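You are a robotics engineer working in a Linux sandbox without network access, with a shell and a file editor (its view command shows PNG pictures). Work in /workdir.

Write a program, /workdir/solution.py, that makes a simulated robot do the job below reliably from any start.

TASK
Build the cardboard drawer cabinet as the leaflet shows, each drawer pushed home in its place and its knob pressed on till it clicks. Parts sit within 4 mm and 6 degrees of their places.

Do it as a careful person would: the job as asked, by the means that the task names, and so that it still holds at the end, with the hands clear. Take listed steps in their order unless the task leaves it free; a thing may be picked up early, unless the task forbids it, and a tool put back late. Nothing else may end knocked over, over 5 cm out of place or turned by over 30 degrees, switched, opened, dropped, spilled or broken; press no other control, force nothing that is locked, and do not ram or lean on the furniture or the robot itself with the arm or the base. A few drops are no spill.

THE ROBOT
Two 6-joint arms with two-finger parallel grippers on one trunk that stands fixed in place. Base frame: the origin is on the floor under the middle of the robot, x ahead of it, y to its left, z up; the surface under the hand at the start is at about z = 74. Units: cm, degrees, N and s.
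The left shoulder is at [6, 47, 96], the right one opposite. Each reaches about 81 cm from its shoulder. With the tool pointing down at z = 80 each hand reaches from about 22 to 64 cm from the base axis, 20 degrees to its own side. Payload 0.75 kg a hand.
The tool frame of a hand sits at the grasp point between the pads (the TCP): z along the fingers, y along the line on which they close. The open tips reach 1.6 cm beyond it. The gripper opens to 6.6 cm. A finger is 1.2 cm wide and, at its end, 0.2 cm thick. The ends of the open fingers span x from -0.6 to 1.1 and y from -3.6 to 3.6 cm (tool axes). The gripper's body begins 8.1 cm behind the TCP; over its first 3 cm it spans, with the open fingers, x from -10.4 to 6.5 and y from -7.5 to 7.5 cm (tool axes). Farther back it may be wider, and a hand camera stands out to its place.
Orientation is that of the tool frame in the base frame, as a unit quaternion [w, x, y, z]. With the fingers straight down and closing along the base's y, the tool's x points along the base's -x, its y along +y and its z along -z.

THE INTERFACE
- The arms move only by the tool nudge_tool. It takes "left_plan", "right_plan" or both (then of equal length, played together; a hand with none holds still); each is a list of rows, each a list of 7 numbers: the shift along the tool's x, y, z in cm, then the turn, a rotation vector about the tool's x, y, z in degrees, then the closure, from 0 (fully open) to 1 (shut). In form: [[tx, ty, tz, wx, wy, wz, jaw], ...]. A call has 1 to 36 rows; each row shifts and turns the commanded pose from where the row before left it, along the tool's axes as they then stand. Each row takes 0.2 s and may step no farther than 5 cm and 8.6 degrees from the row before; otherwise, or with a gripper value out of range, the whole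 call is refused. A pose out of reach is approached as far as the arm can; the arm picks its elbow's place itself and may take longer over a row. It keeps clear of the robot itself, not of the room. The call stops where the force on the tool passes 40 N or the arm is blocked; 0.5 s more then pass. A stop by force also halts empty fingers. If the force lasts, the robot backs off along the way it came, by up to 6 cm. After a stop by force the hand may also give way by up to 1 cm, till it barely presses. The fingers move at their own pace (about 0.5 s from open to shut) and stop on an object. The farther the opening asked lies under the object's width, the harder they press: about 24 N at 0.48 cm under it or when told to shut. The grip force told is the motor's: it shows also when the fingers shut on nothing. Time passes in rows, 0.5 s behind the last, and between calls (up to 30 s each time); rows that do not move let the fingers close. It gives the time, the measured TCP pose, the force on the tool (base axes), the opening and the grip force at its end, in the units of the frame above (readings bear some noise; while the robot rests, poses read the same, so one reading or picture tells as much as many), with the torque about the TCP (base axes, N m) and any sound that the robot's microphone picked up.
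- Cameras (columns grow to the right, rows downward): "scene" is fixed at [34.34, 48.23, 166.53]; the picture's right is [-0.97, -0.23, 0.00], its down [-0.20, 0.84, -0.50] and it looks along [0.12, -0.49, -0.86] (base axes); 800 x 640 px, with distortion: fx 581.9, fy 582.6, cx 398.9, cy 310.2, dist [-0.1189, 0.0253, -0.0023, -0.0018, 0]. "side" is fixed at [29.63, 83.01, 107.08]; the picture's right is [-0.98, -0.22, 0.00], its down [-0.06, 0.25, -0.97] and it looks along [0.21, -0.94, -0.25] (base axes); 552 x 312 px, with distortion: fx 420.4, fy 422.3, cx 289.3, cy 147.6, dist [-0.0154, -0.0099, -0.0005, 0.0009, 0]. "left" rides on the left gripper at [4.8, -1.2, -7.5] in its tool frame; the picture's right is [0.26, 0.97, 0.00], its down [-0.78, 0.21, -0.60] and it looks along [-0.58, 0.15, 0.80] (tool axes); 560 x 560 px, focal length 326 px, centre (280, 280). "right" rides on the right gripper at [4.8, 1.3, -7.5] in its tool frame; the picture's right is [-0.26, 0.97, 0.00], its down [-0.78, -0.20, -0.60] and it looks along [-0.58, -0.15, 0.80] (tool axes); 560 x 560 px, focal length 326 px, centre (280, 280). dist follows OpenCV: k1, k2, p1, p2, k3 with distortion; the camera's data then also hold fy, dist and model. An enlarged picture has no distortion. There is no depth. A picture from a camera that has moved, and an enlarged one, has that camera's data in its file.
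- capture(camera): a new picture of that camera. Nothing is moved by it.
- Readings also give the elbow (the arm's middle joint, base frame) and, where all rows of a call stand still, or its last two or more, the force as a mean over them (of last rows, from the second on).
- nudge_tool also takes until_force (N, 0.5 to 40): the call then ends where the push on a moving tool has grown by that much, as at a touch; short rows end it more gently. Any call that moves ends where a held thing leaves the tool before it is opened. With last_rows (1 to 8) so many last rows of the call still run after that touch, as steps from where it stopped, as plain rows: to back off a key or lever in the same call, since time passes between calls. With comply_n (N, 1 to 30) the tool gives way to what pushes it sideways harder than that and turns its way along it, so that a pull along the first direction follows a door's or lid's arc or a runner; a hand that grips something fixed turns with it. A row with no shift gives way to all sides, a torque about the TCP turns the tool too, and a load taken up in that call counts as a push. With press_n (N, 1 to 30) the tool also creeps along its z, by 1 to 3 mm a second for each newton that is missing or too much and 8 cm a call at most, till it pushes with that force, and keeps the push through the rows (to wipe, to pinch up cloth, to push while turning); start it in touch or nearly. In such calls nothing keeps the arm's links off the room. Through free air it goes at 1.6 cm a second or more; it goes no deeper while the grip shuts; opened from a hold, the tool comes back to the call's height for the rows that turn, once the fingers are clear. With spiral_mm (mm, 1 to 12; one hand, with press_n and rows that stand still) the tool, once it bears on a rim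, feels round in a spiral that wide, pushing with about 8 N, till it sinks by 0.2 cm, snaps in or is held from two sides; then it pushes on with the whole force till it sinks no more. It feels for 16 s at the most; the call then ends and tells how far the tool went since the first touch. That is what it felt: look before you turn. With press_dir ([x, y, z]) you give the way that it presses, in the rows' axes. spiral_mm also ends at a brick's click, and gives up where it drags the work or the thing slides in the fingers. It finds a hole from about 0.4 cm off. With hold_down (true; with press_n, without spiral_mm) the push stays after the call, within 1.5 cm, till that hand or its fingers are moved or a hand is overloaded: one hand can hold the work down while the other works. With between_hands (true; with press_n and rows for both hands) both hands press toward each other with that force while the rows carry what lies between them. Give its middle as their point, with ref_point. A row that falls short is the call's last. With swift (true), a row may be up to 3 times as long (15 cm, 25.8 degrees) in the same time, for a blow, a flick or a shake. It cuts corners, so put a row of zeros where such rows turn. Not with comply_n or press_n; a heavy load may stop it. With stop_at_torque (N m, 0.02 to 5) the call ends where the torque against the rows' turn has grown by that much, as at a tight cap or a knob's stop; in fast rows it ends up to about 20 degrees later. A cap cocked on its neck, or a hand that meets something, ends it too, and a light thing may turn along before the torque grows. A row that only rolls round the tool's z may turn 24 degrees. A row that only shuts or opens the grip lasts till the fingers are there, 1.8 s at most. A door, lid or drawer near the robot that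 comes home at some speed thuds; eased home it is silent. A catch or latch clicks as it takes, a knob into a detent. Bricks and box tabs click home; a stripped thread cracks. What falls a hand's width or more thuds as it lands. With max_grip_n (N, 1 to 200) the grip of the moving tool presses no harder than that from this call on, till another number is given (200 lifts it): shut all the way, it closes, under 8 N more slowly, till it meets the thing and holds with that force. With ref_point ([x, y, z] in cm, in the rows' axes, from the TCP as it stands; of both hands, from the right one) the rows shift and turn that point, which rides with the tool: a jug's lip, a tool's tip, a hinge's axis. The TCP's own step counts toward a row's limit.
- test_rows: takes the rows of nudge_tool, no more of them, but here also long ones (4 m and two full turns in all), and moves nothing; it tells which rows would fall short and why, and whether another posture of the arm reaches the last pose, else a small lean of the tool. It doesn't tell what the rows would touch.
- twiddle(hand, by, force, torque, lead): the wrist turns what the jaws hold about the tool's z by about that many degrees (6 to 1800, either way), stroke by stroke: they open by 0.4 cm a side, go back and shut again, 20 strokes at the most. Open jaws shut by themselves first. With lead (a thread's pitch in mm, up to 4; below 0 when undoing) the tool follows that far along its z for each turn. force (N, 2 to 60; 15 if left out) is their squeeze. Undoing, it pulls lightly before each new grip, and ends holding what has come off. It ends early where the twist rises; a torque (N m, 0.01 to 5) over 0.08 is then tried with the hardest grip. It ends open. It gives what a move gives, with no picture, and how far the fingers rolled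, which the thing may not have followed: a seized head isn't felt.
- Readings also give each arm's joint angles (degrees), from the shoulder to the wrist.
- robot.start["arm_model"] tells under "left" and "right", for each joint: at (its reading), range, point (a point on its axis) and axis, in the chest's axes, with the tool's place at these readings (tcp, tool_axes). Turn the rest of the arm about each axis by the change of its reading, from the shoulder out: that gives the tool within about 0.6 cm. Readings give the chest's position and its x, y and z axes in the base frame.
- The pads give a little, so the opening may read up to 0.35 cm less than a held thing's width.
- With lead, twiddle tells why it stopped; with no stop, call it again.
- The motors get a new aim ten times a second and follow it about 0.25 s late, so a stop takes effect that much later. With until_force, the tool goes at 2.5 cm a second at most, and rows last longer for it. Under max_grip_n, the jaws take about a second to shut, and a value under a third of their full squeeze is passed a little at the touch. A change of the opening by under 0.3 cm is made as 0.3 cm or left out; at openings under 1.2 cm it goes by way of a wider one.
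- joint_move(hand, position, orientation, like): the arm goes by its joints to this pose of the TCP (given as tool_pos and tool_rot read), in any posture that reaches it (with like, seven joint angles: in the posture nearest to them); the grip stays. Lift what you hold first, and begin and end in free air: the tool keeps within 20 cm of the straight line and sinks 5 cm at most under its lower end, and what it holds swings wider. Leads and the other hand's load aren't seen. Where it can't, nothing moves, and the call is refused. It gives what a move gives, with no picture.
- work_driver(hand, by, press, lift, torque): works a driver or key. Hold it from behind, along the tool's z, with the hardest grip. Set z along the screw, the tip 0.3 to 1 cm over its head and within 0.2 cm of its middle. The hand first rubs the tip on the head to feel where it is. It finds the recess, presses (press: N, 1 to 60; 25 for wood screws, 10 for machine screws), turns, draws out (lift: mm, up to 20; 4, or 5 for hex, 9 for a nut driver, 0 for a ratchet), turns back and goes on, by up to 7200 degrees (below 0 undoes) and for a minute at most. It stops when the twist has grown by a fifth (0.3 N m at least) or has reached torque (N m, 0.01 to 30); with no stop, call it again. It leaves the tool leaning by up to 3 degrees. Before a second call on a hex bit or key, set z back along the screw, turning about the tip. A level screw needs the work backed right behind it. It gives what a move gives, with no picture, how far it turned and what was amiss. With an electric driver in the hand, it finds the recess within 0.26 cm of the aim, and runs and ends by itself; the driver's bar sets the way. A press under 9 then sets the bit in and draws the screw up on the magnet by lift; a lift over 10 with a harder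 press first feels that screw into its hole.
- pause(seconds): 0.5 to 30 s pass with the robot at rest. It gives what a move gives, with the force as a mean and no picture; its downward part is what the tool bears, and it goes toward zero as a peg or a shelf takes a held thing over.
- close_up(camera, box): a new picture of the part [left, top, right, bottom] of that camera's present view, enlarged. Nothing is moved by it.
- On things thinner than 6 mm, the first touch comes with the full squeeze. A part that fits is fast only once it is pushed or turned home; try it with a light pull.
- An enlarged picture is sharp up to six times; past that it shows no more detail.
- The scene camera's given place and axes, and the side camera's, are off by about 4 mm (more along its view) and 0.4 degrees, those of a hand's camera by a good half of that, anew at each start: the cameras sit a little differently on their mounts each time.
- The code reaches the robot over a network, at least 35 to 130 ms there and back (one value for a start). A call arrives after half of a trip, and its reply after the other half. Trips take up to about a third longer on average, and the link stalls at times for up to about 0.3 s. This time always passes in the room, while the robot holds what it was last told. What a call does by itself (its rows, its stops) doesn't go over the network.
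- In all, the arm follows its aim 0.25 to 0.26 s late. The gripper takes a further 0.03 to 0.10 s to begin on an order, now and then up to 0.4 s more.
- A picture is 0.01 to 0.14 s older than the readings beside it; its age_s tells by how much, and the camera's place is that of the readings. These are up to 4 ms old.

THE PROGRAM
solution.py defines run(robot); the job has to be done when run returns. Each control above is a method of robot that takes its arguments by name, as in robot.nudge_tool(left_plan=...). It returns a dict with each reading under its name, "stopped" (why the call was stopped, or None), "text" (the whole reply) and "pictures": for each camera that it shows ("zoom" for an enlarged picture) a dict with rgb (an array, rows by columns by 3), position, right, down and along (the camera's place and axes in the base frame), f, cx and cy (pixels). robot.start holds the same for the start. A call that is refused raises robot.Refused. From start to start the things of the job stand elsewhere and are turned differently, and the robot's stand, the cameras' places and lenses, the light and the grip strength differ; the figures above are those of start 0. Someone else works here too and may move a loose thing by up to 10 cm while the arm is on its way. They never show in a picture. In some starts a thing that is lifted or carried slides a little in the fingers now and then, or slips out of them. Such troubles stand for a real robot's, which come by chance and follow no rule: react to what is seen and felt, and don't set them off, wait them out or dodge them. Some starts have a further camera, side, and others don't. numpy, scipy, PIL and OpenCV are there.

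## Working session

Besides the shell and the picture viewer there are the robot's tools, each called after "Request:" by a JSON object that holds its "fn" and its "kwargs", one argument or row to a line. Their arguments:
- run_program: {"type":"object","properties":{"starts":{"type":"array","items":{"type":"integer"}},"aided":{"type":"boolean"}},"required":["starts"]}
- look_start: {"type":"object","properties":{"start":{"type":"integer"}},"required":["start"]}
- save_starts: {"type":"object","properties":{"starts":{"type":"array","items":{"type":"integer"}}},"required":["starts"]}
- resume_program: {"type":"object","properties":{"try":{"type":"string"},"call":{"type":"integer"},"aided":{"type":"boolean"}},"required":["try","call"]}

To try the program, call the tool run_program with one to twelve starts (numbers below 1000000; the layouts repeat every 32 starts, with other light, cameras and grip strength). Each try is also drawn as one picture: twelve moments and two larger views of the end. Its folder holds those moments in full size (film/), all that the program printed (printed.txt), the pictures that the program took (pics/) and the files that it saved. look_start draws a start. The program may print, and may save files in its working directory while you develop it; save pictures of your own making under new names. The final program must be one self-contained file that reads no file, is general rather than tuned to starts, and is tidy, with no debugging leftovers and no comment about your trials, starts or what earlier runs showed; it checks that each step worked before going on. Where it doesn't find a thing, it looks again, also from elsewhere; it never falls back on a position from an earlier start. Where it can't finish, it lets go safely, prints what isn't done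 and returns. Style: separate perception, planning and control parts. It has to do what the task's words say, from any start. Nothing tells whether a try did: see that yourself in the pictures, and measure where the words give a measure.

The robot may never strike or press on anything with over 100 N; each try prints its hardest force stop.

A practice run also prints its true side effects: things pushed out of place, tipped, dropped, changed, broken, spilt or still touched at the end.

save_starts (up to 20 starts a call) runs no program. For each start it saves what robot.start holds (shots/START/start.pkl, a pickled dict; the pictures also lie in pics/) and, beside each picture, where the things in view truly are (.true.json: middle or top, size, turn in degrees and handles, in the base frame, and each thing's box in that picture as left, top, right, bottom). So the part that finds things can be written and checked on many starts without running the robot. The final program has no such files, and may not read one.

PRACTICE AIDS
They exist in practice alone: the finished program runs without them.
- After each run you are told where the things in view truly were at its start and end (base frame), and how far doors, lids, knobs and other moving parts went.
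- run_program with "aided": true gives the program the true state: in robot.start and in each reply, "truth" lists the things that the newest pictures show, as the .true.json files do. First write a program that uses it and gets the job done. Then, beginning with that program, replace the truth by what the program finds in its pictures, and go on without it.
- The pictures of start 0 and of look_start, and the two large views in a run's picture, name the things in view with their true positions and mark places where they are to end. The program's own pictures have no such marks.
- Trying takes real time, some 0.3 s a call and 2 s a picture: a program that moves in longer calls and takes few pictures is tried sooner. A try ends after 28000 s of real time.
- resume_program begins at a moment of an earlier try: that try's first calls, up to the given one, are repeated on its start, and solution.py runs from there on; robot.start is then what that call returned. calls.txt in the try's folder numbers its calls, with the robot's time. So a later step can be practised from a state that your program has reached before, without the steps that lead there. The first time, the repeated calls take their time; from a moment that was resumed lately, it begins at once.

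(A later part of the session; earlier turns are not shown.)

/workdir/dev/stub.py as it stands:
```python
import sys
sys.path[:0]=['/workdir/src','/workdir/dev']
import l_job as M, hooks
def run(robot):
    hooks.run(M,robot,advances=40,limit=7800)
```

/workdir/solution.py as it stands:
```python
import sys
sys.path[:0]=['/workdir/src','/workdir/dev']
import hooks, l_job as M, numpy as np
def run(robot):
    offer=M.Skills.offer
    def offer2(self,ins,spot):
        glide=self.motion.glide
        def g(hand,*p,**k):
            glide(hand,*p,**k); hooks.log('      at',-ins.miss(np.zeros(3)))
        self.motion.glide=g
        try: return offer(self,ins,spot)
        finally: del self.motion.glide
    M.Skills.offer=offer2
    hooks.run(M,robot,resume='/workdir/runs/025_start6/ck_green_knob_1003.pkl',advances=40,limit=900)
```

```bash
cd /workdir; cp dev/stub.py solution.py; rm -rf src_031; cp -r src src_031
```

```text
(no output)
```

Request:
{"fn": "run_program", "kwargs": {
  "starts": [0,1,3,5,7,12,14,15,16,17,19,20],
  "aided": true
}}

```text
start 0: the program ran to its end; ended at 2306 s after 1816 calls; force stops 0; side effects: none; picture: runs/031_start0/film.png
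truly, at the start (base frame, cm): cabinet plinth middle [54.2, -1.8, 75.7], turned 26.0 degrees; cabinet wall middle [53.8, 36.9, 77.4], turned -90.0 degrees; cabinet wall middle [53.8, 33.0, 77.4], turned -90.0 degrees; cabinet wall middle [53.8, 29.1, 77.4], turned -90.0 degrees; cabinet wall middle [53.8, 25.2, 77.4], turned -90.0 degrees; cabinet wall middle [53.8, 21.3, 77.4], turned -90.0 degrees; cabinet wall middle [53.8, 17.4, 77.4], turned -90.0 degrees; cabinet wall middle [53.8, 13.5, 77.4], turned -90.0 degrees; cabinet back middle [63.8, 25.2, 80.5], turned -90.0 degrees; cabinet deck middle [64.1, -28.7, 75.8], turned 102.0 degrees; cabinet roof middle [40.7, 25.2, 76.3], turned -90.0 degrees; wide blue drawer middle [50.9, -39.8, 79.1], turned -88.0 degrees; wide green drawer middle [50.4, -27.8, 79.1], turned -88.0 degrees; narrow red drawer middle [42.6, -34.1, 79.1], turned -88.0 degrees; narrow yellow drawer middle [45.7, -50.2, 78.8], turned -170.0 degrees; narrow white drawer middle [42.3, -23.3, 79.1], turned -127.0 degrees
truly, at the end (base frame, cm): cabinet plinth middle [50.7, -2.4, 75.7], turned -92.0 degrees; cabinet wall middle [50.0, -12.1, 85.0], turned -92.0 degrees; cabinet wall middle [50.3, -5.7, 85.0], turned -92.0 degrees; cabinet wall middle [50.5, 0.7, 85.0], turned -92.0 degrees; cabinet wall middle [50.8, 7.1, 85.0], turned -92.0 degrees; cabinet wall middle [49.8, -12.0, 78.8], turned 88.0 degrees; cabinet wall middle [50.2, -2.4, 78.8], turned -92.0 degrees; cabinet wall middle [50.5, 7.2, 78.8], turned -92.0 degrees; cabinet back middle [55.3, -2.7, 81.9], turned -92.0 degrees; cabinet deck middle [50.1, -2.5, 82.1], turned -92.0 degrees; cabinet roof middle [50.8, -2.5, 88.8], turned -92.0 degrees; wide blue drawer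 middle [49.8, 2.4, 78.6], turned -92.0 degrees; wide green drawer middle [49.4, -7.2, 78.6], turned -92.0 degrees; narrow red drawer middle [49.9, 3.8, 84.8], turned -92.0 degrees; narrow yellow drawer middle [49.6, -2.6, 84.8], turned -92.0 degrees; narrow white drawer middle [49.5, -9.0, 84.8], turned -92.0 degrees
Could not fit the green drawer this time: the green drawer does not lie as it seemed to
Could not fit the red knob this time: the knob racks the cabinet
Could not push the red drawer home this time: the red drawer is not to be seen
The cabinet is built.

start 1: the program ran to its end; ended at 591 s after 383 calls; force stops 0; side effects: none; picture: runs/031_start1/film.png
truly, at the start (base frame, cm): cabinet plinth middle [55.0, -10.6, 75.7], turned 85.0 degrees; cabinet wall middle [50.3, 30.8, 77.4], turned -93.0 degrees; cabinet wall middle [50.1, 26.9, 77.4], turned -93.0 degrees; cabinet wall middle [49.9, 23.0, 77.4], turned -93.0 degrees; cabinet wall middle [49.7, 19.1, 77.4], turned -93.0 degrees; cabinet wall middle [49.5, 15.2, 77.4], turned -93.0 degrees; cabinet wall middle [49.3, 11.3, 77.4], turned -93.0 degrees; cabinet wall middle [49.0, 7.4, 77.4], turned -93.0 degrees; cabinet back middle [59.6, 18.5, 80.5], turned -93.0 degrees; cabinet deck middle [56.1, -41.4, 75.8], turned -93.0 degrees; cabinet roof middle [36.5, 19.8, 76.3], turned -93.0 degrees; wide blue drawer middle [45.7, -46.9, 79.1], turned -93.0 degrees; wide green drawer middle [46.4, -34.9, 79.1], turned -93.0 degrees; narrow red drawer middle [38.1, -40.5, 79.1], turned -93.0 degrees; narrow yellow drawer middle [37.6, -49.7, 79.1], turned -93.0 degrees; narrow white drawer middle [33.2, -25.6, 79.1], turned -131.0 degrees
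truly, at the end (base frame, cm): cabinet plinth middle [49.9, -7.7, 75.7], turned -91.0 degrees; cabinet wall middle [49.8, 29.4, 77.4], turned -85.0 degrees; cabinet wall middle [50.2, 25.6, 77.4], turned -85.0 degrees; cabinet wall middle [50.5, 21.7, 77.4], turned -85.0 degrees; cabinet wall middle [49.4, -17.3, 78.8], turned 89.0 degrees; cabinet wall middle [49.4, -7.7, 78.8], turned 89.0 degrees; cabinet wall middle [49.5, 1.9, 78.8], turned -91.0 degrees; cabinet wall middle [51.9, 5.7, 77.4], turned -85.0 degrees; cabinet back middle [54.4, -7.7, 81.9], turned -91.0 degrees; cabinet deck middle [49.1, -7.7, 82.1], turned -91.0 degrees; cabinet roof middle [37.7, 16.6, 76.3], turned -85.0 degrees; wide blue drawer middle [45.7, -46.9, 79.1], turned -93.0 degrees; wide green drawer middle [46.4, -34.9, 79.1], turned -93.0 degrees; narrow red drawer middle [38.1, -40.5, 79.1], turned -93.0 degrees; narrow yellow drawer middle [37.6, -49.7, 79.1], turned -93.0 degrees; narrow white drawer middle [33.2, -25.6, 79.1], turned -131.0 degrees
Could not fit the lower wall 1 this time: the wall does not lie as it seemed to
Could not fit the upper wall 1 this time: the left hand shut to 0.0 cm on the wall
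Could not fit the upper wall 1 this time: the left hand shut to 0.0 cm on the wall
Could not fit the upper wall 1 this time: the left hand shut to 0.0 cm on the wall
Could not fit the upper wall 1 this time: the left hand shut to 0.0 cm on the wall
Could not fit the upper wall 1 this time: the left hand shut to 0.0 cm on the wall
Could not fit the upper wall 1 this time: the left hand shut to 0.0 cm on the wall

start 3: the program ran to its end; ended at 1885 s after 1307 calls; force stops 0; side effects: none; picture: runs/031_start3/film.png
truly, at the start (base frame, cm): cabinet plinth middle [47.0, -4.0, 75.7], turned 168.0 degrees; cabinet wall middle [47.1, 36.2, 77.4], turned -92.0 degrees; cabinet wall middle [47.0, 32.3, 77.4], turned -92.0 degrees; cabinet wall middle [46.8, 28.4, 77.4], turned -92.0 degrees; cabinet wall middle [46.6, 24.5, 77.4], turned -92.0 degrees; cabinet wall middle [46.5, 20.6, 77.4], turned -92.0 degrees; cabinet wall middle [46.3, 16.7, 77.4], turned -92.0 degrees; cabinet wall middle [46.1, 12.8, 77.4], turned -92.0 degrees; cabinet back middle [56.6, 24.0, 80.5], turned -92.0 degrees; cabinet deck middle [61.2, -34.6, 75.8], turned 167.0 degrees; cabinet roof middle [33.5, 25.0, 76.3], turned -92.0 degrees; wide blue drawer middle [45.8, -40.8, 79.1], turned -90.0 degrees; wide green drawer middle [45.8, -28.8, 79.1], turned -90.0 degrees; narrow red drawer middle [36.6, -30.6, 79.1], turned 12.0 degrees; narrow yellow drawer middle [37.8, -44.0, 79.1], turned -90.0 degrees; narrow white drawer middle [35.5, -14.0, 76.5], turned 104.0 degrees
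truly, at the end (base frame, cm): cabinet plinth middle [48.1, -3.0, 75.7], turned -100.0 degrees; cabinet wall middle [46.1, -12.3, 85.0], turned -100.0 degrees; cabinet wall middle [47.2, -6.0, 85.0], turned -100.0 degrees; cabinet wall middle [48.3, 0.3, 85.0], turned -100.0 degrees; cabinet wall middle [49.4, 6.6, 85.0], turned -100.0 degrees; cabinet wall middle [46.0, -12.3, 78.8], turned -100.0 degrees; cabinet wall middle [47.7, -2.9, 78.8], turned -100.0 degrees; cabinet wall middle [49.4, 6.6, 78.8], turned -100.0 degrees; cabinet back middle [52.6, -3.8, 81.9], turned -100.0 degrees; cabinet deck middle [47.5, -2.8, 82.1], turned -100.0 degrees; cabinet roof middle [48.2, -2.9, 88.8], turned -100.0 degrees; wide blue drawer middle [47.8, 2.1, 78.6], turned -100.0 degrees; wide green drawer middle [46.2, -7.4, 78.6], turned -100.0 degrees; narrow red drawer middle [48.2, 3.6, 84.8], turned -99.0 degrees; narrow yellow drawer middle [47.1, -2.8, 84.8], turned -100.0 degrees; narrow white drawer middle [45.9, -9.1, 84.8], turned -100.0 degrees
Could not fit the upper wall 4 this time: the wall does not lie as it seemed to
Could not fit the green drawer this time: the green drawer does not lie as it seemed to
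Could not fit the white knob this time: the knob does not lie as it seemed to
The cabinet is built.

start 5: the program ran to its end; ended at 1821 s after 1411 calls; force stops 0; side effects: cab drawer green is still touched; cab knob2 is still touched; picture: runs/031_start5/film.png
truly, at the start (base frame, cm): cabinet plinth middle [52.5, -10.8, 75.7], turned 99.0 degrees; cabinet wall middle [48.8, 31.9, 77.4], turned -90.0 degrees; cabinet wall middle [48.8, 28.0, 77.4], turned -90.0 degrees; cabinet wall middle [48.8, 24.1, 77.4], turned -90.0 degrees; cabinet wall middle [48.8, 20.2, 77.4], turned -90.0 degrees; cabinet wall middle [48.8, 16.3, 77.4], turned -90.0 degrees; cabinet wall middle [48.8, 12.4, 77.4], turned -90.0 degrees; cabinet wall middle [48.8, 8.5, 77.4], turned -90.0 degrees; cabinet back middle [58.8, 20.2, 80.5], turned -90.0 degrees; cabinet deck middle [57.8, -46.6, 75.8], turned 98.0 degrees; cabinet roof middle [33.7, 18.0, 76.3], turned 90.0 degrees; wide blue drawer middle [45.8, -45.8, 79.1], turned -90.0 degrees; wide green drawer middle [45.8, -33.8, 79.1], turned -90.0 degrees; narrow red drawer middle [37.8, -39.8, 79.1], turned -90.0 degrees; narrow yellow drawer middle [37.7, -56.0, 78.8], turned 170.0 degrees; narrow white drawer middle [36.5, -23.1, 78.9], turned 169.0 degrees
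truly, at the end (base frame, cm): cabinet plinth middle [48.5, -5.2, 75.7], turned -90.0 degrees; cabinet wall middle [47.9, -15.0, 85.2], turned -90.0 degrees; cabinet wall middle [47.8, -8.6, 85.2], turned -90.0 degrees; cabinet wall middle [47.8, -2.2, 85.2], turned -89.0 degrees; cabinet wall middle [47.7, 4.2, 85.2], turned -89.0 degrees; cabinet wall middle [48.2, -15.0, 78.8], turned 90.0 degrees; cabinet wall middle [47.9, -5.3, 78.8], turned -90.0 degrees; cabinet wall middle [47.9, 4.3, 78.8], turned -90.0 degrees; cabinet back middle [53.0, -5.1, 81.9], turned -90.0 degrees; cabinet deck middle [47.4, -5.6, 82.3], turned -90.0 degrees; cabinet roof middle [48.5, -5.2, 89.0], turned -89.0 degrees; wide blue drawer middle [47.3, -0.5, 78.6], turned -90.0 degrees; wide green drawer middle [40.0, -10.3, 77.9], turned -63.0 degrees; narrow red drawer middle [46.9, 0.9, 85.0], turned -90.0 degrees; narrow yellow drawer middle [47.0, -5.5, 85.0], turned -90.0 degrees; narrow white drawer middle [47.1, -11.8, 85.0], turned -90.0 degrees
Could not push the green drawer home this time: the right arm finds no way
Could not push the green drawer home this time: the right arm finds no way
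Could not push the green drawer home this time: the right arm finds no way
Could not push the green drawer home this time: the right arm finds no way
Could not push the green drawer home this time: the right arm finds no way
Could not push the green drawer home this time: the right arm finds no way
Could not fit the green knob this time: the knob does not go in as it is held
Could not fit the green knob this time: the knob does not go in
Could not fit the green knob this time: the knob does not go in as it is held
Could not fit the green knob this time: the right arm finds no way
Could not fit the green knob this time: the right arm finds no way
Could not fit the green knob this time: the right arm finds no way

start 7: the program ran to its end; ended at 928 s after 770 calls; force stops 0; side effects: none; picture: runs/031_start7/film.png
truly, at the start (base frame, cm): cabinet plinth middle [50.3, -9.9, 75.7], turned -29.0 degrees; cabinet wall middle [48.3, 30.5, 77.4], turned -89.0 degrees; cabinet wall middle [48.3, 26.6, 77.4], turned -89.0 degrees; cabinet wall middle [48.4, 22.7, 77.4], turned -89.0 degrees; cabinet wall middle [48.5, 18.8, 77.4], turned -89.0 degrees; cabinet wall middle [48.5, 14.9, 77.4], turned -89.0 degrees; cabinet wall middle [48.6, 11.0, 77.4], turned -89.0 degrees; cabinet wall middle [48.7, 7.1, 77.4], turned -89.0 degrees; cabinet back middle [58.5, 19.0, 80.5], turned -89.0 degrees; cabinet deck middle [55.8, -33.7, 75.8], turned 92.0 degrees; cabinet roof middle [35.3, 18.6, 76.3], turned -89.0 degrees; wide blue drawer middle [44.1, -45.0, 79.1], turned -91.0 degrees; wide green drawer middle [44.2, -33.0, 79.1], turned -91.0 degrees; narrow red drawer middle [36.1, -38.9, 79.1], turned -91.0 degrees; narrow yellow drawer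 middle [35.9, -52.9, 79.1], turned 137.0 degrees; narrow white drawer middle [36.3, -29.7, 79.1], turned -91.0 degrees
truly, at the end (base frame, cm): cabinet plinth middle [48.0, -6.0, 75.7], turned -90.0 degrees; cabinet wall middle [47.6, -15.7, 85.0], turned -90.0 degrees; cabinet wall middle [47.6, -9.3, 85.0], turned -90.0 degrees; cabinet wall middle [47.6, -2.9, 85.0], turned -90.0 degrees; cabinet wall middle [47.6, 3.5, 85.0], turned -90.0 degrees; cabinet wall middle [47.7, -15.6, 78.8], turned 90.0 degrees; cabinet wall middle [47.6, -6.0, 78.8], turned -90.0 degrees; cabinet wall middle [47.7, 3.6, 78.8], turned -90.0 degrees; cabinet back middle [52.5, -6.1, 81.9], turned -90.0 degrees; cabinet deck middle [47.3, -6.1, 82.1], turned -90.0 degrees; cabinet roof middle [48.2, -5.6, 89.5], turned 90.0 degrees; wide blue drawer middle [44.1, -45.0, 79.1], turned -91.0 degrees; wide green drawer middle [44.2, -33.0, 79.1], turned -91.0 degrees; narrow red drawer middle [36.1, -38.9, 79.1], turned -91.0 degrees; narrow yellow drawer middle [35.9, -52.9, 79.1], turned 137.0 degrees; narrow white drawer middle [36.3, -29.7, 79.1], turned -91.0 degrees
Could not fit the upper wall 3 this time: the wall does not lie as it seemed to
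Could not fit the roof this time: the roof does not go in
Could not fit the roof this time: the roof does not go in
Could not fit the roof this time: the roof does not go in
Could not fit the roof this time: the right hand shut to 1.0 cm on the roof
Could not fit the roof this time: the right hand shut to 1.0 cm on the roof
Could not fit the roof this time: the roof does not sit in its place

start 12: the program ran to its end; ended at 2556 s after 1766 calls; force stops 0; side effects: none; picture: runs/031_start12/film.png
truly, at the start (base frame, cm): cabinet plinth middle [51.9, -4.7, 75.7], turned -139.0 degrees; cabinet wall middle [51.8, 35.8, 77.4], turned -87.0 degrees; cabinet wall middle [52.0, 31.9, 77.4], turned -87.0 degrees; cabinet wall middle [52.2, 28.0, 77.4], turned -87.0 degrees; cabinet wall middle [52.4, 24.2, 77.4], turned -87.0 degrees; cabinet wall middle [52.6, 20.3, 77.4], turned -87.0 degrees; cabinet wall middle [52.8, 16.4, 77.4], turned -87.0 degrees; cabinet wall middle [53.0, 12.5, 77.4], turned -87.0 degrees; cabinet back middle [62.4, 24.7, 80.5], turned -87.0 degrees; cabinet deck middle [65.5, -42.2, 75.8], turned -78.0 degrees; cabinet roof middle [39.3, 23.5, 76.3], turned -87.0 degrees; wide blue drawer middle [50.8, -40.8, 79.1], turned -90.0 degrees; wide green drawer middle [50.8, -28.8, 79.1], turned -90.0 degrees; narrow red drawer middle [42.8, -34.8, 79.1], turned -90.0 degrees; narrow yellow drawer middle [44.0, -55.9, 76.5], turned -89.0 degrees; narrow white drawer middle [42.8, -25.6, 79.1], turned -90.0 degrees
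truly, at the end (base frame, cm): cabinet plinth middle [48.2, -3.4, 75.7], turned -99.0 degrees; cabinet wall middle [46.3, -12.8, 85.0], turned -99.0 degrees; cabinet wall middle [47.3, -6.5, 85.0], turned -99.0 degrees; cabinet wall middle [48.3, -0.1, 85.0], turned -99.0 degrees; cabinet wall middle [49.2, 6.2, 85.0], turned -99.0 degrees; cabinet wall middle [46.3, -12.8, 78.8], turned 81.0 degrees; cabinet wall middle [47.8, -3.3, 78.8], turned -99.0 degrees; cabinet wall middle [49.3, 6.1, 78.8], turned -99.0 degrees; cabinet back middle [52.6, -4.2, 81.9], turned 81.0 degrees; cabinet deck middle [47.5, -3.3, 82.1], turned -99.0 degrees; cabinet roof middle [48.2, -3.4, 89.0], turned -99.0 degrees; wide blue drawer middle [47.8, 1.7, 78.6], turned -99.0 degrees; wide green drawer middle [46.3, -7.8, 78.6], turned -99.0 degrees; narrow red drawer middle [47.7, 3.2, 84.8], turned -101.0 degrees; narrow yellow drawer middle [47.1, -3.2, 84.8], turned -99.0 degrees; narrow white drawer middle [46.1, -9.4, 84.8], turned -99.0 degrees
Could not fit the back this time: the back does not lie as it seemed to
Could not fit the back this time: the back does not go in as it is held
Could not fit the deck this time: the deck does not sit in its place
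Could not fit the yellow knob this time: the knob does not go in as it is held
Not done: push the red drawer home

start 14: the program ran to its end; ended at 2056 s after 1589 calls; force stops 0; side effects: none; picture: runs/031_start14/film.png
truly, at the start (base frame, cm): cabinet plinth middle [50.6, -3.4, 75.7], turned -69.0 degrees; cabinet wall middle [48.3, 36.9, 77.4], turned -87.0 degrees; cabinet wall middle [48.5, 33.0, 77.4], turned -87.0 degrees; cabinet wall middle [48.7, 29.1, 77.4], turned -87.0 degrees; cabinet wall middle [48.8, 25.2, 77.4], turned -87.0 degrees; cabinet wall middle [49.0, 21.3, 77.4], turned -87.0 degrees; cabinet wall middle [49.2, 17.4, 77.4], turned -87.0 degrees; cabinet wall middle [49.4, 13.5, 77.4], turned -87.0 degrees; cabinet back middle [58.8, 25.7, 80.5], turned -87.0 degrees; cabinet deck middle [60.7, -35.8, 75.8], turned 175.0 degrees; cabinet roof middle [36.6, 26.6, 76.3], turned 92.0 degrees; wide blue drawer middle [44.5, -42.0, 79.1], turned -97.0 degrees; wide green drawer middle [46.0, -30.1, 79.1], turned -97.0 degrees; narrow red drawer middle [36.2, -17.5, 78.5], turned -28.0 degrees; narrow yellow drawer middle [35.7, -46.8, 79.1], turned -161.0 degrees; narrow white drawer middle [37.2, -36.3, 79.1], turned -61.0 degrees
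truly, at the end (base frame, cm): cabinet plinth middle [48.2, -2.6, 75.7], turned -100.0 degrees; cabinet wall middle [46.3, -12.0, 85.0], turned -100.0 degrees; cabinet wall middle [47.5, -5.7, 85.0], turned -100.0 degrees; cabinet wall middle [48.5, 0.6, 85.0], turned -100.0 degrees; cabinet wall middle [49.6, 6.9, 85.0], turned -100.0 degrees; cabinet wall middle [46.1, -12.0, 78.8], turned -100.0 degrees; cabinet wall middle [47.7, -2.6, 78.8], turned -100.0 degrees; cabinet wall middle [49.3, 6.9, 78.8], turned -100.0 degrees; cabinet back middle [52.7, -3.4, 81.9], turned -100.0 degrees; cabinet deck middle [47.7, -2.5, 82.1], turned -100.0 degrees; cabinet roof middle [48.4, -2.6, 89.0], turned -100.0 degrees; wide blue drawer middle [47.9, 2.4, 78.6], turned -100.0 degrees; wide green drawer middle [46.3, -7.1, 78.6], turned -100.0 degrees; narrow red drawer middle [48.3, 3.9, 84.8], turned -101.0 degrees; narrow yellow drawer middle [47.3, -2.5, 84.8], turned -100.0 degrees; narrow white drawer middle [46.1, -8.6, 84.8], turned -100.0 degrees
Could not fit the blue drawer this time: the blue drawer does not lie as it seemed to
Could not fit the blue drawer this time: the blue drawer does not go in as it is held
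The cabinet is built.

start 15: the program ran to its end; ended at 2595 s after 1974 calls; force stops 0; side effects: none; picture: runs/031_start15/film.png
truly, at the start (base frame, cm): cabinet plinth middle [55.2, -2.0, 75.7], turned 95.0 degrees; cabinet wall middle [49.0, 37.5, 77.4], turned -88.0 degrees; cabinet wall middle [49.2, 33.6, 77.4], turned -88.0 degrees; cabinet wall middle [49.4, 29.7, 77.4], turned -88.0 degrees; cabinet wall middle [49.5, 25.8, 77.4], turned -88.0 degrees; cabinet wall middle [49.7, 21.9, 77.4], turned -88.0 degrees; cabinet wall middle [49.9, 18.0, 77.4], turned -88.0 degrees; cabinet wall middle [50.1, 14.1, 77.4], turned -88.0 degrees; cabinet back middle [59.5, 26.3, 80.5], turned -88.0 degrees; cabinet deck middle [62.1, -38.0, 75.5], turned 179.0 degrees; cabinet roof middle [36.8, 27.9, 76.3], turned -90.0 degrees; wide blue drawer middle [45.8, -40.8, 79.1], turned -90.0 degrees; wide green drawer middle [45.8, -28.8, 79.1], turned -90.0 degrees; narrow red drawer middle [37.8, -34.8, 79.1], turned -90.0 degrees; narrow yellow drawer middle [37.8, -44.0, 79.1], turned -90.0 degrees; narrow white drawer middle [32.9, -12.9, 76.5], turned 93.0 degrees
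truly, at the end (base frame, cm): cabinet plinth middle [49.7, -1.9, 75.7], turned -90.0 degrees; cabinet wall middle [49.2, -11.6, 85.0], turned -90.0 degrees; cabinet wall middle [49.2, 1.2, 85.0], turned -90.0 degrees; cabinet wall middle [49.2, -5.2, 85.0], turned -90.0 degrees; cabinet wall middle [49.2, 7.6, 85.0], turned -90.0 degrees; cabinet wall middle [49.2, -11.5, 78.8], turned -90.0 degrees; cabinet wall middle [49.2, -1.9, 78.8], turned -90.0 degrees; cabinet wall middle [49.2, 7.7, 78.8], turned -90.0 degrees; cabinet back middle [54.2, -1.9, 81.9], turned -90.0 degrees; cabinet deck middle [49.0, -1.9, 82.1], turned -90.0 degrees; cabinet roof middle [49.7, -2.1, 88.8], turned -90.0 degrees; wide blue drawer middle [48.6, 3.0, 78.6], turned -90.0 degrees; wide green drawer middle [48.6, -6.6, 78.6], turned -90.0 degrees; narrow red drawer middle [48.6, 4.5, 84.8], turned -90.0 degrees; narrow yellow drawer middle [48.3, -1.9, 84.8], turned -90.0 degrees; narrow white drawer middle [48.6, -8.3, 84.8], turned -90.0 degrees
Could not fit the green drawer this time: the green drawer is not to be seen in the right hand
Could not fit the green drawer this time: the green drawer does not go in as it is held
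Could not fit the green drawer this time: the green drawer does not go in as it is held
Could not fit the green drawer this time: the green drawer does not go in as it is held
Could not fit the red drawer this time: the red drawer racks the cabinet
Could not fit the yellow drawer this time: the yellow drawer does not lie as it seemed to
Could not fit the blue knob this time: the knob does not go in as it is held
Could not fit the green knob this time: the knob does not go in as it is held
Not done: push the yellow drawer home

start 16: the program ran to its end; ended at 1623 s after 1011 calls; force stops 0; side effects: cab drawer white broken; picture: runs/031_start16/film.png
truly, at the start (base frame, cm): cabinet plinth middle [51.9, -4.4, 75.7], turned 161.0 degrees; cabinet wall middle [48.8, 36.9, 77.4], turned -90.0 degrees; cabinet wall middle [48.8, 33.0, 77.4], turned -90.0 degrees; cabinet wall middle [48.8, 29.1, 77.4], turned -90.0 degrees; cabinet wall middle [48.8, 25.2, 77.4], turned -90.0 degrees; cabinet wall middle [48.8, 21.3, 77.4], turned -90.0 degrees; cabinet wall middle [48.8, 17.4, 77.4], turned -90.0 degrees; cabinet wall middle [48.8, 13.5, 77.4], turned -90.0 degrees; cabinet back middle [58.8, 25.2, 80.5], turned -90.0 degrees; cabinet deck middle [56.0, -30.1, 75.8], turned 83.0 degrees; cabinet roof middle [35.7, 25.2, 76.3], turned -90.0 degrees; wide blue drawer middle [45.8, -40.8, 79.1], turned -90.0 degrees; wide green drawer middle [45.8, -28.8, 79.1], turned -90.0 degrees; narrow red drawer middle [36.4, -33.4, 79.1], turned -104.0 degrees; narrow yellow drawer middle [37.8, -44.0, 79.1], turned -90.0 degrees; narrow white drawer middle [39.8, -12.8, 76.5], turned -90.0 degrees
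truly, at the end (base frame, cm): cabinet plinth middle [50.3, -2.3, 75.7], turned -90.0 degrees; cabinet wall middle [50.3, -11.9, 85.0], turned -90.0 degrees; cabinet wall middle [50.3, -5.5, 85.0], turned -90.0 degrees; cabinet wall middle [50.2, 0.9, 85.0], turned -90.0 degrees; cabinet wall middle [50.2, 7.3, 85.0], turned -90.0 degrees; cabinet wall middle [49.9, -11.9, 78.8], turned -90.0 degrees; cabinet wall middle [50.0, -2.3, 78.8], turned -90.0 degrees; cabinet wall middle [50.0, 7.3, 78.8], turned -90.0 degrees; cabinet back middle [55.3, -2.4, 81.9], turned -90.0 degrees; cabinet deck middle [50.0, -2.3, 82.1], turned -90.0 degrees; cabinet roof middle [51.2, -2.3, 88.8], turned -90.0 degrees; wide blue drawer middle [49.2, 2.6, 78.6], turned -91.0 degrees; wide green drawer middle [46.4, -7.0, 78.6], turned -90.0 degrees; narrow red drawer middle [49.6, 4.0, 84.8], turned -89.0 degrees; narrow yellow drawer middle [49.5, -2.2, 84.8], turned -89.0 degrees; narrow white drawer middle [40.2, -14.2, 78.4], turned 97.0 degrees
Could not set out the plinth this time: the plinth has slipped out of the right hand
Could not fit the green drawer this time: the green drawer does not go in as it is held
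Could not push the green drawer home this time: no hand can push the green drawer home
Could not push the green drawer home this time: no hand can push the green drawer home
Could not push the green drawer home this time: no hand can push the green drawer home
Could not push the green drawer home this time: no hand can push the green drawer home
Could not push the green drawer home this time: no hand can push the green drawer home
Could not push the green drawer home this time: no hand can push the green drawer home
Could not fit the white drawer this time: the white drawer does not lie as it seemed to
Could not fit the white drawer this time: the white drawer does not lie as it seemed to
Could not fit the white drawer this time: the white drawer is nowhere to be seen
Could not fit the white drawer this time: the white drawer does not lie as it seemed to
Could not fit the white drawer this time: the white drawer does not lie as it seemed to
Could not fit the white drawer this time: the white drawer does not lie as it seemed to

start 17: the program ran to its end; ended at 2031 s after 1524 calls; force stops 0; side effects: none; picture: runs/031_start17/film.png
truly, at the start (base frame, cm): cabinet plinth middle [51.8, -7.9, 75.7], turned 115.0 degrees; cabinet wall middle [48.8, 31.9, 77.4], turned -90.0 degrees; cabinet wall middle [48.8, 28.0, 77.4], turned -90.0 degrees; cabinet wall middle [48.8, 24.1, 77.4], turned -90.0 degrees; cabinet wall middle [48.8, 20.2, 77.4], turned -90.0 degrees; cabinet wall middle [48.8, 16.3, 77.4], turned -90.0 degrees; cabinet wall middle [48.8, 12.4, 77.4], turned -90.0 degrees; cabinet wall middle [48.8, 8.5, 77.4], turned -90.0 degrees; cabinet back middle [58.8, 20.2, 80.5], turned -90.0 degrees; cabinet deck middle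 [58.4, -44.5, 75.8], turned 104.0 degrees; cabinet roof middle [35.7, 20.2, 76.3], turned -90.0 degrees; wide blue drawer middle [45.8, -45.8, 79.1], turned -90.0 degrees; wide green drawer middle [45.8, -33.8, 79.1], turned -90.0 degrees; narrow red drawer middle [37.8, -39.8, 79.1], turned -90.0 degrees; narrow yellow drawer middle [38.0, -53.7, 79.1], turned -113.0 degrees; narrow white drawer middle [37.8, -30.6, 79.1], turned -90.0 degrees
truly, at the end (base frame, cm): cabinet plinth middle [50.1, -6.3, 75.7], turned -89.0 degrees; cabinet wall middle [49.7, -15.9, 85.0], turned -89.0 degrees; cabinet wall middle [49.6, -9.5, 85.0], turned -89.0 degrees; cabinet wall middle [49.6, -3.1, 85.0], turned -89.0 degrees; cabinet wall middle [49.5, 3.3, 85.0], turned -89.0 degrees; cabinet wall middle [49.7, -15.9, 78.8], turned 91.0 degrees; cabinet wall middle [49.6, -6.3, 78.8], turned -89.0 degrees; cabinet wall middle [49.5, 3.3, 78.8], turned -89.0 degrees; cabinet back middle [54.6, -6.1, 81.9], turned -89.0 degrees; cabinet deck middle [49.4, -6.4, 82.1], turned -89.0 degrees; cabinet roof middle [50.1, -6.1, 88.8], turned -89.0 degrees; wide blue drawer middle [48.9, -1.6, 78.6], turned -89.0 degrees; wide green drawer middle [49.0, -11.2, 78.6], turned -90.0 degrees; narrow red drawer middle [48.8, 0.0, 84.8], turned -90.0 degrees; narrow yellow drawer middle [49.0, -6.3, 84.8], turned -89.0 degrees; narrow white drawer middle [49.0, -12.6, 84.8], turned -89.0 degrees
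Could not fit the white knob this time: the knob does not go in as it is held
The cabinet is built.

start 19: the program ran to its end; ended at 1923 s after 1384 calls; force stops 0; side effects: none; picture: runs/031_start19/film.png
truly, at the start (base frame, cm): cabinet plinth middle [51.9, -13.7, 75.7], turned -147.0 degrees; cabinet wall middle [47.1, 31.1, 77.4], turned -92.0 degrees; cabinet wall middle [47.0, 27.3, 77.4], turned -92.0 degrees; cabinet wall middle [46.8, 23.4, 77.4], turned -92.0 degrees; cabinet wall middle [46.6, 19.5, 77.4], turned -92.0 degrees; cabinet wall middle [46.5, 15.6, 77.4], turned -92.0 degrees; cabinet wall middle [46.3, 11.7, 77.4], turned -92.0 degrees; cabinet wall middle [46.1, 7.8, 77.4], turned -92.0 degrees; cabinet back middle [56.6, 19.0, 80.5], turned -92.0 degrees; cabinet deck middle [59.6, -45.2, 75.8], turned -63.0 degrees; cabinet roof middle [33.4, 18.6, 76.3], turned -89.0 degrees; wide blue drawer middle [46.3, -47.1, 79.1], turned -90.0 degrees; wide green drawer middle [46.4, -35.1, 79.1], turned -90.0 degrees; narrow red drawer middle [38.3, -41.1, 79.1], turned -90.0 degrees; narrow yellow drawer middle [38.3, -54.8, 79.1], turned -160.0 degrees; narrow white drawer middle [38.4, -31.9, 79.1], turned -90.0 degrees
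truly, at the end (base frame, cm): cabinet plinth middle [50.2, -7.2, 75.7], turned -90.0 degrees; cabinet wall middle [50.0, -16.8, 85.0], turned -89.0 degrees; cabinet wall middle [49.9, -10.4, 85.0], turned -90.0 degrees; cabinet wall middle [49.9, -4.0, 85.0], turned -90.0 degrees; cabinet wall middle [49.9, 2.4, 85.0], turned -90.0 degrees; cabinet wall middle [49.7, -16.7, 78.8], turned -90.0 degrees; cabinet wall middle [49.7, -7.1, 78.8], turned 90.0 degrees; cabinet wall middle [49.7, 2.4, 78.8], turned -90.0 degrees; cabinet back middle [54.8, -7.1, 81.9], turned -90.0 degrees; cabinet deck middle [49.6, -7.2, 82.1], turned -90.0 degrees; cabinet roof middle [50.4, -7.3, 88.8], turned -90.0 degrees; wide blue drawer middle [49.1, -2.4, 78.6], turned -89.0 degrees; wide green drawer middle [49.1, -12.0, 78.6], turned -89.0 degrees; narrow red drawer middle [49.2, -0.7, 84.8], turned -89.0 degrees; narrow yellow drawer middle [49.3, -7.2, 84.8], turned -89.0 degrees; narrow white drawer middle [49.3, -13.5, 84.8], turned -89.0 degrees
The cabinet is built.

start 20: the program ran to its end; ended at 1705 s after 1293 calls; force stops 0; side effects: none; picture: runs/031_start20/film.png
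truly, at the start (base frame, cm): cabinet plinth middle [51.8, -7.0, 75.7], turned -73.0 degrees; cabinet wall middle [49.8, 37.2, 77.4], turned -99.0 degrees; cabinet wall middle [49.2, 33.3, 77.4], turned -99.0 degrees; cabinet wall middle [48.6, 29.5, 77.4], turned -99.0 degrees; cabinet wall middle [48.0, 25.6, 77.4], turned -99.0 degrees; cabinet wall middle [47.5, 21.8, 77.4], turned -99.0 degrees; cabinet wall middle [46.9, 17.9, 77.4], turned -99.0 degrees; cabinet wall middle [46.3, 14.0, 77.4], turned -99.0 degrees; cabinet back middle [57.9, 24.1, 80.5], turned -99.0 degrees; cabinet deck middle [60.7, -38.2, 75.8], turned -39.0 degrees; cabinet roof middle [35.3, 34.5, 76.3], turned -91.0 degrees; wide blue drawer middle [44.8, -41.2, 79.1], turned -91.0 degrees; wide green drawer middle [45.1, -29.2, 79.1], turned -91.0 degrees; narrow red drawer middle [36.9, -35.0, 79.1], turned -91.0 degrees; narrow yellow drawer middle [36.4, -49.0, 79.1], turned -165.0 degrees; narrow white drawer middle [38.5, -22.5, 79.1], turned 2.0 degrees
truly, at the end (base frame, cm): cabinet plinth middle [48.3, -2.5, 75.7], turned -89.0 degrees; cabinet wall middle [48.0, -12.0, 85.0], turned -89.0 degrees; cabinet wall middle [47.9, -5.6, 85.0], turned -89.0 degrees; cabinet wall middle [47.8, 0.8, 85.0], turned 91.0 degrees; cabinet wall middle [47.7, 7.2, 85.0], turned -89.0 degrees; cabinet wall middle [47.9, -12.1, 78.8], turned -89.0 degrees; cabinet wall middle [47.8, -2.5, 78.8], turned -89.0 degrees; cabinet wall middle [47.6, 7.1, 78.8], turned -89.0 degrees; cabinet back middle [52.8, -2.4, 81.9], turned -89.0 degrees; cabinet deck middle [47.7, -2.4, 82.1], turned -89.0 degrees; cabinet roof middle [48.2, -2.3, 89.0], turned -89.0 degrees; wide blue drawer middle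 [47.1, 2.4, 78.6], turned -89.0 degrees; wide green drawer middle [47.2, -7.3, 78.6], turned -89.0 degrees; narrow red drawer middle [47.1, 3.9, 84.8], turned -89.0 degrees; narrow yellow drawer middle [47.3, -2.3, 84.8], turned -89.0 degrees; narrow white drawer middle [47.4, -8.7, 84.8], turned -89.0 degrees
Could not set out the plinth this time: the plinth has slipped out of the right hand
The cabinet is built.
```

```bash
cd /workdir; for s in 0 1 3 5 7 12 14 15 16 17 19 20; do echo "$s $(tail -1 runs/031_start$s/log.txt) snaps=$(grep -c 'heard: snap' runs/031_start$s/log.txt)"; done; for s in 0 3 12 14 15 17 19 20; do echo "-- $s"; grep TRUTH runs/031_start$s/log.txt | tail -1 | sed 's/wall\[[^;]*; //g' | cut -c1-400; grep BELIEF runs/031_start$s/log.txt | tail -1; done
```

```text
0 END t=2306 calls=1816 real=5076 snaps=5
1 END t=591 calls=383 real=1293 snaps=0
3 END t=1885 calls=1307 real=4132 snaps=5
5 END t=1821 calls=1361 real=4161 snaps=1
7 END t=928 calls=770 real=2370 snaps=0
12 END t=2556 calls=1766 real=5595 snaps=5
14 END t=2056 calls=1589 real=4748 snaps=5
15 END t=2595 calls=1974 real=5898 snaps=5
16 END t=1623 calls=1011 real=3500 snaps=0
17 END t=2031 calls=1524 real=4497 snaps=5
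19 END t=1923 calls=1384 real=4229 snaps=5
20 END t=1705 calls=1293 real=3855 snaps=5
-- 0
  TRUTH plinth [50.7, -2.4, 75.7] -92.0 back[0.1 4.6 7.9] y0 t1; deck[ 0.1 -0.6  8.1] y0 t0; roof[ 0.1  0.1 14.8] y0 t0; blue[-4.8 -1.1  4.6] y0 t90; green[ 4.8 -1.1  4.6] y0 t90; red[-6.2 -1.  10.8] y0 t90; yellow[ 0.2 -1.1 10.8] y0 t90; white[ 6.6 -1.  10.8] y0 t90
  BELIEF white[ 0.12 -0.09  0.07] back[0.04 0.13 0.1 ] deck[ 0.05  0.17 -0.01] roof[ 0.1   0.16 -0.02] yellow[ 0.13 -0.2   0.06] red[ 0.11 -0.17  0.08] blue[-0.05 -0.07  0.11] green[-0.   -0.09  0.09]
-- 3
  TRUTH plinth [48.1, -3.0, 75.7] -100.0 back[0.  4.6 7.9] y0 t1; deck[-0.1 -0.6  8.1] y0 t0; roof[-0.1  0.1 14.8] y0 t0; blue[-5.  -1.2  4.6] y0 t90; green[ 4.7 -1.1  4.6] y0 t90; red[-6.5 -1.  10.8] y1 t90; yellow[-0.  -1.  10.8] y0 t90; white[ 6.4 -1.1 10.8] y0 t90
  BELIEF green[-0.14 -0.08  0.08] white[ 0.03 -0.14  0.04] yellow[ 0.03 -0.08  0.07] back[0.01 0.05 0.03] roof[-0.03  0.13 -0.04] blue[-0.15 -0.1   0.08] red[-0.08 -0.13  0.07] deck[-0.06  0.09 -0.01]
-- 12
  TRUTH plinth [48.2, -3.4, 75.7] -99.0 back[0.1 4.5 7.9] y0 t180; deck[ 0.  -0.7  8.1] y0 t0; roof[ 0.  0. 15.] y0 t2; blue[-5.  -1.2  4.6] y0 t90; green[ 4.6 -1.2  4.6] y0 t90; red[-6.4 -1.5 10.8] y-2 t90; yellow[-0.  -1.1 10.8] y0 t90; white[ 6.3 -1.1 10.8] y0 t90
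  BELIEF deck[-0.08  0.01  0.03] white[-0.08 -0.15  0.03] roof[ 0.03 -0.    0.13] back[ 0.02 -0.08  0.01] green[-0.18 -0.12  0.15] red[-0.08 -0.42  0.03] yellow[ 0.01 -0.18  0.1 ] blue[-0.22 -0.11  0.14]
-- 14
  TRUTH plinth [48.2, -2.6, 75.7] -100.0 back[0.  4.6 7.9] y0 t1; deck[-0.  -0.5  8.1] y0 t0; roof[-0.   0.2 15. ] y0 t2; blue[-4.9 -1.2  4.6] y0 t90; green[ 4.8 -1.1  4.6] y0 t90; red[-6.4 -1.  10.8] y-1 t90; yellow[ 0.1 -0.9 10.8] y0 t90; white[ 6.3 -1.  10.8] y0 t90
  BELIEF deck[-0.04  0.19 -0.01] green[-0.15 -0.09  0.11] red[-0.2  -0.17  0.11] white[-0.16 -0.2   0.05] back[-0.09  0.06  0.09] roof[-0.1   0.13  0.14] blue[-0.16 -0.12  0.1 ] yellow[ 0.   -0.13  0.01]
-- 15
  TRUTH plinth [49.7, -1.9, 75.7] -90.0 back[0.  4.5 7.9] y0 t0; deck[ 0.  -0.7  8.1] y0 t0; roof[ 0.2  0.  14.8] y0 t0; blue[-4.9 -1.1  4.6] y0 t90; green[ 4.7 -1.1  4.6] y0 t90; red[-6.4 -1.1 10.8] y0 t90; yellow[-0.  -1.4 10.8] y0 t90; white[ 6.4 -1.1 10.8] y0 t90
  BELIEF green[-0.12 -0.06  0.12] red[-0.1  -0.13  0.1 ] white[-0.05 -0.05  0.07] deck[-0.    0.01 -0.  ] back[-0.04 -0.05  0.16] roof[0.16 0.   0.01] blue[-0.12 -0.11  0.14] yellow[-0.02 -0.34  0.09]
-- 17
  TRUTH plinth [50.1, -6.3, 75.7] -89.0 back[-0.1  4.5  7.9] y0 t0; deck[ 0.1 -0.7  8.1] y0 t0; roof[-0.2  0.  14.8] y0 t0; blue[-4.7 -1.1  4.6] y0 t90; green[ 4.9 -1.2  4.6] y-1 t90; red[-6.3 -1.2 10.8] y-1 t90; yellow[-0.  -1.1 10.8] y0 t90; white[ 6.3 -1.2 10.8] y0 t90
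  BELIEF back[-0.06  0.06 -0.01] deck[ 0.03  0.04 -0.01] white[-0.14 -0.06  0.06] yellow[-0.03 -0.04  0.07] red[-0.06 -0.16  0.07] green[ 0.01 -0.11  0.12] roof[-0.18  0.07 -0.02] blue[ 0.   -0.06  0.13]
-- 19
  TRUTH plinth [50.2, -7.2, 75.7] -90.0 back[-0.1  4.6  7.9] y0 t0; deck[ 0.  -0.6  8.1] y0 t0; roof[ 0.1  0.2 14.8] y0 t0; blue[-4.8 -1.1  4.6] y1 t90; green[ 4.8 -1.1  4.6] y1 t90; red[-6.5 -1.  10.8] y1 t90; yellow[ 0.  -0.9 10.8] y1 t90; white[ 6.3 -0.9 10.8] y1 t90
  BELIEF green[-0.02 -0.12  0.15] white[-0.09 -0.08  0.08] back[-0.04  0.1   0.02] roof[ 0.15  0.16 -0.  ] red[-0.1  -0.11  0.14] deck[-0.    0.13 -0.02] yellow[ 0.06 -0.07  0.1 ] blue[ 0.03 -0.15  0.18]
-- 20
  TRUTH plinth [48.3, -2.5, 75.7] -89.0 back[-0.   4.5  7.9] y0 t0; deck[-0.1 -0.6  8.1] y0 t0; roof[-0.2 -0.1 15. ] y0 t2; blue[-4.9 -1.1  4.6] y0 t90; green[ 4.8 -1.2  4.6] y0 t90; red[-6.4 -1.1 10.8] y0 t90; yellow[-0.2 -1.  10.8] y0 t90; white[ 6.2 -1.  10.8] y0 t90
  BELIEF white[-0.15 -0.08  0.06] deck[-0.02  0.13 -0.02] red[ 0.04 -0.1   0.03] roof[-0.1  -0.01  0.13] back[-0.03  0.08  0.03] green[ 0.02 -0.08  0.07] blue[-0.15 -0.06  0.08] yellow[-0.14 -0.08  0.07]
```

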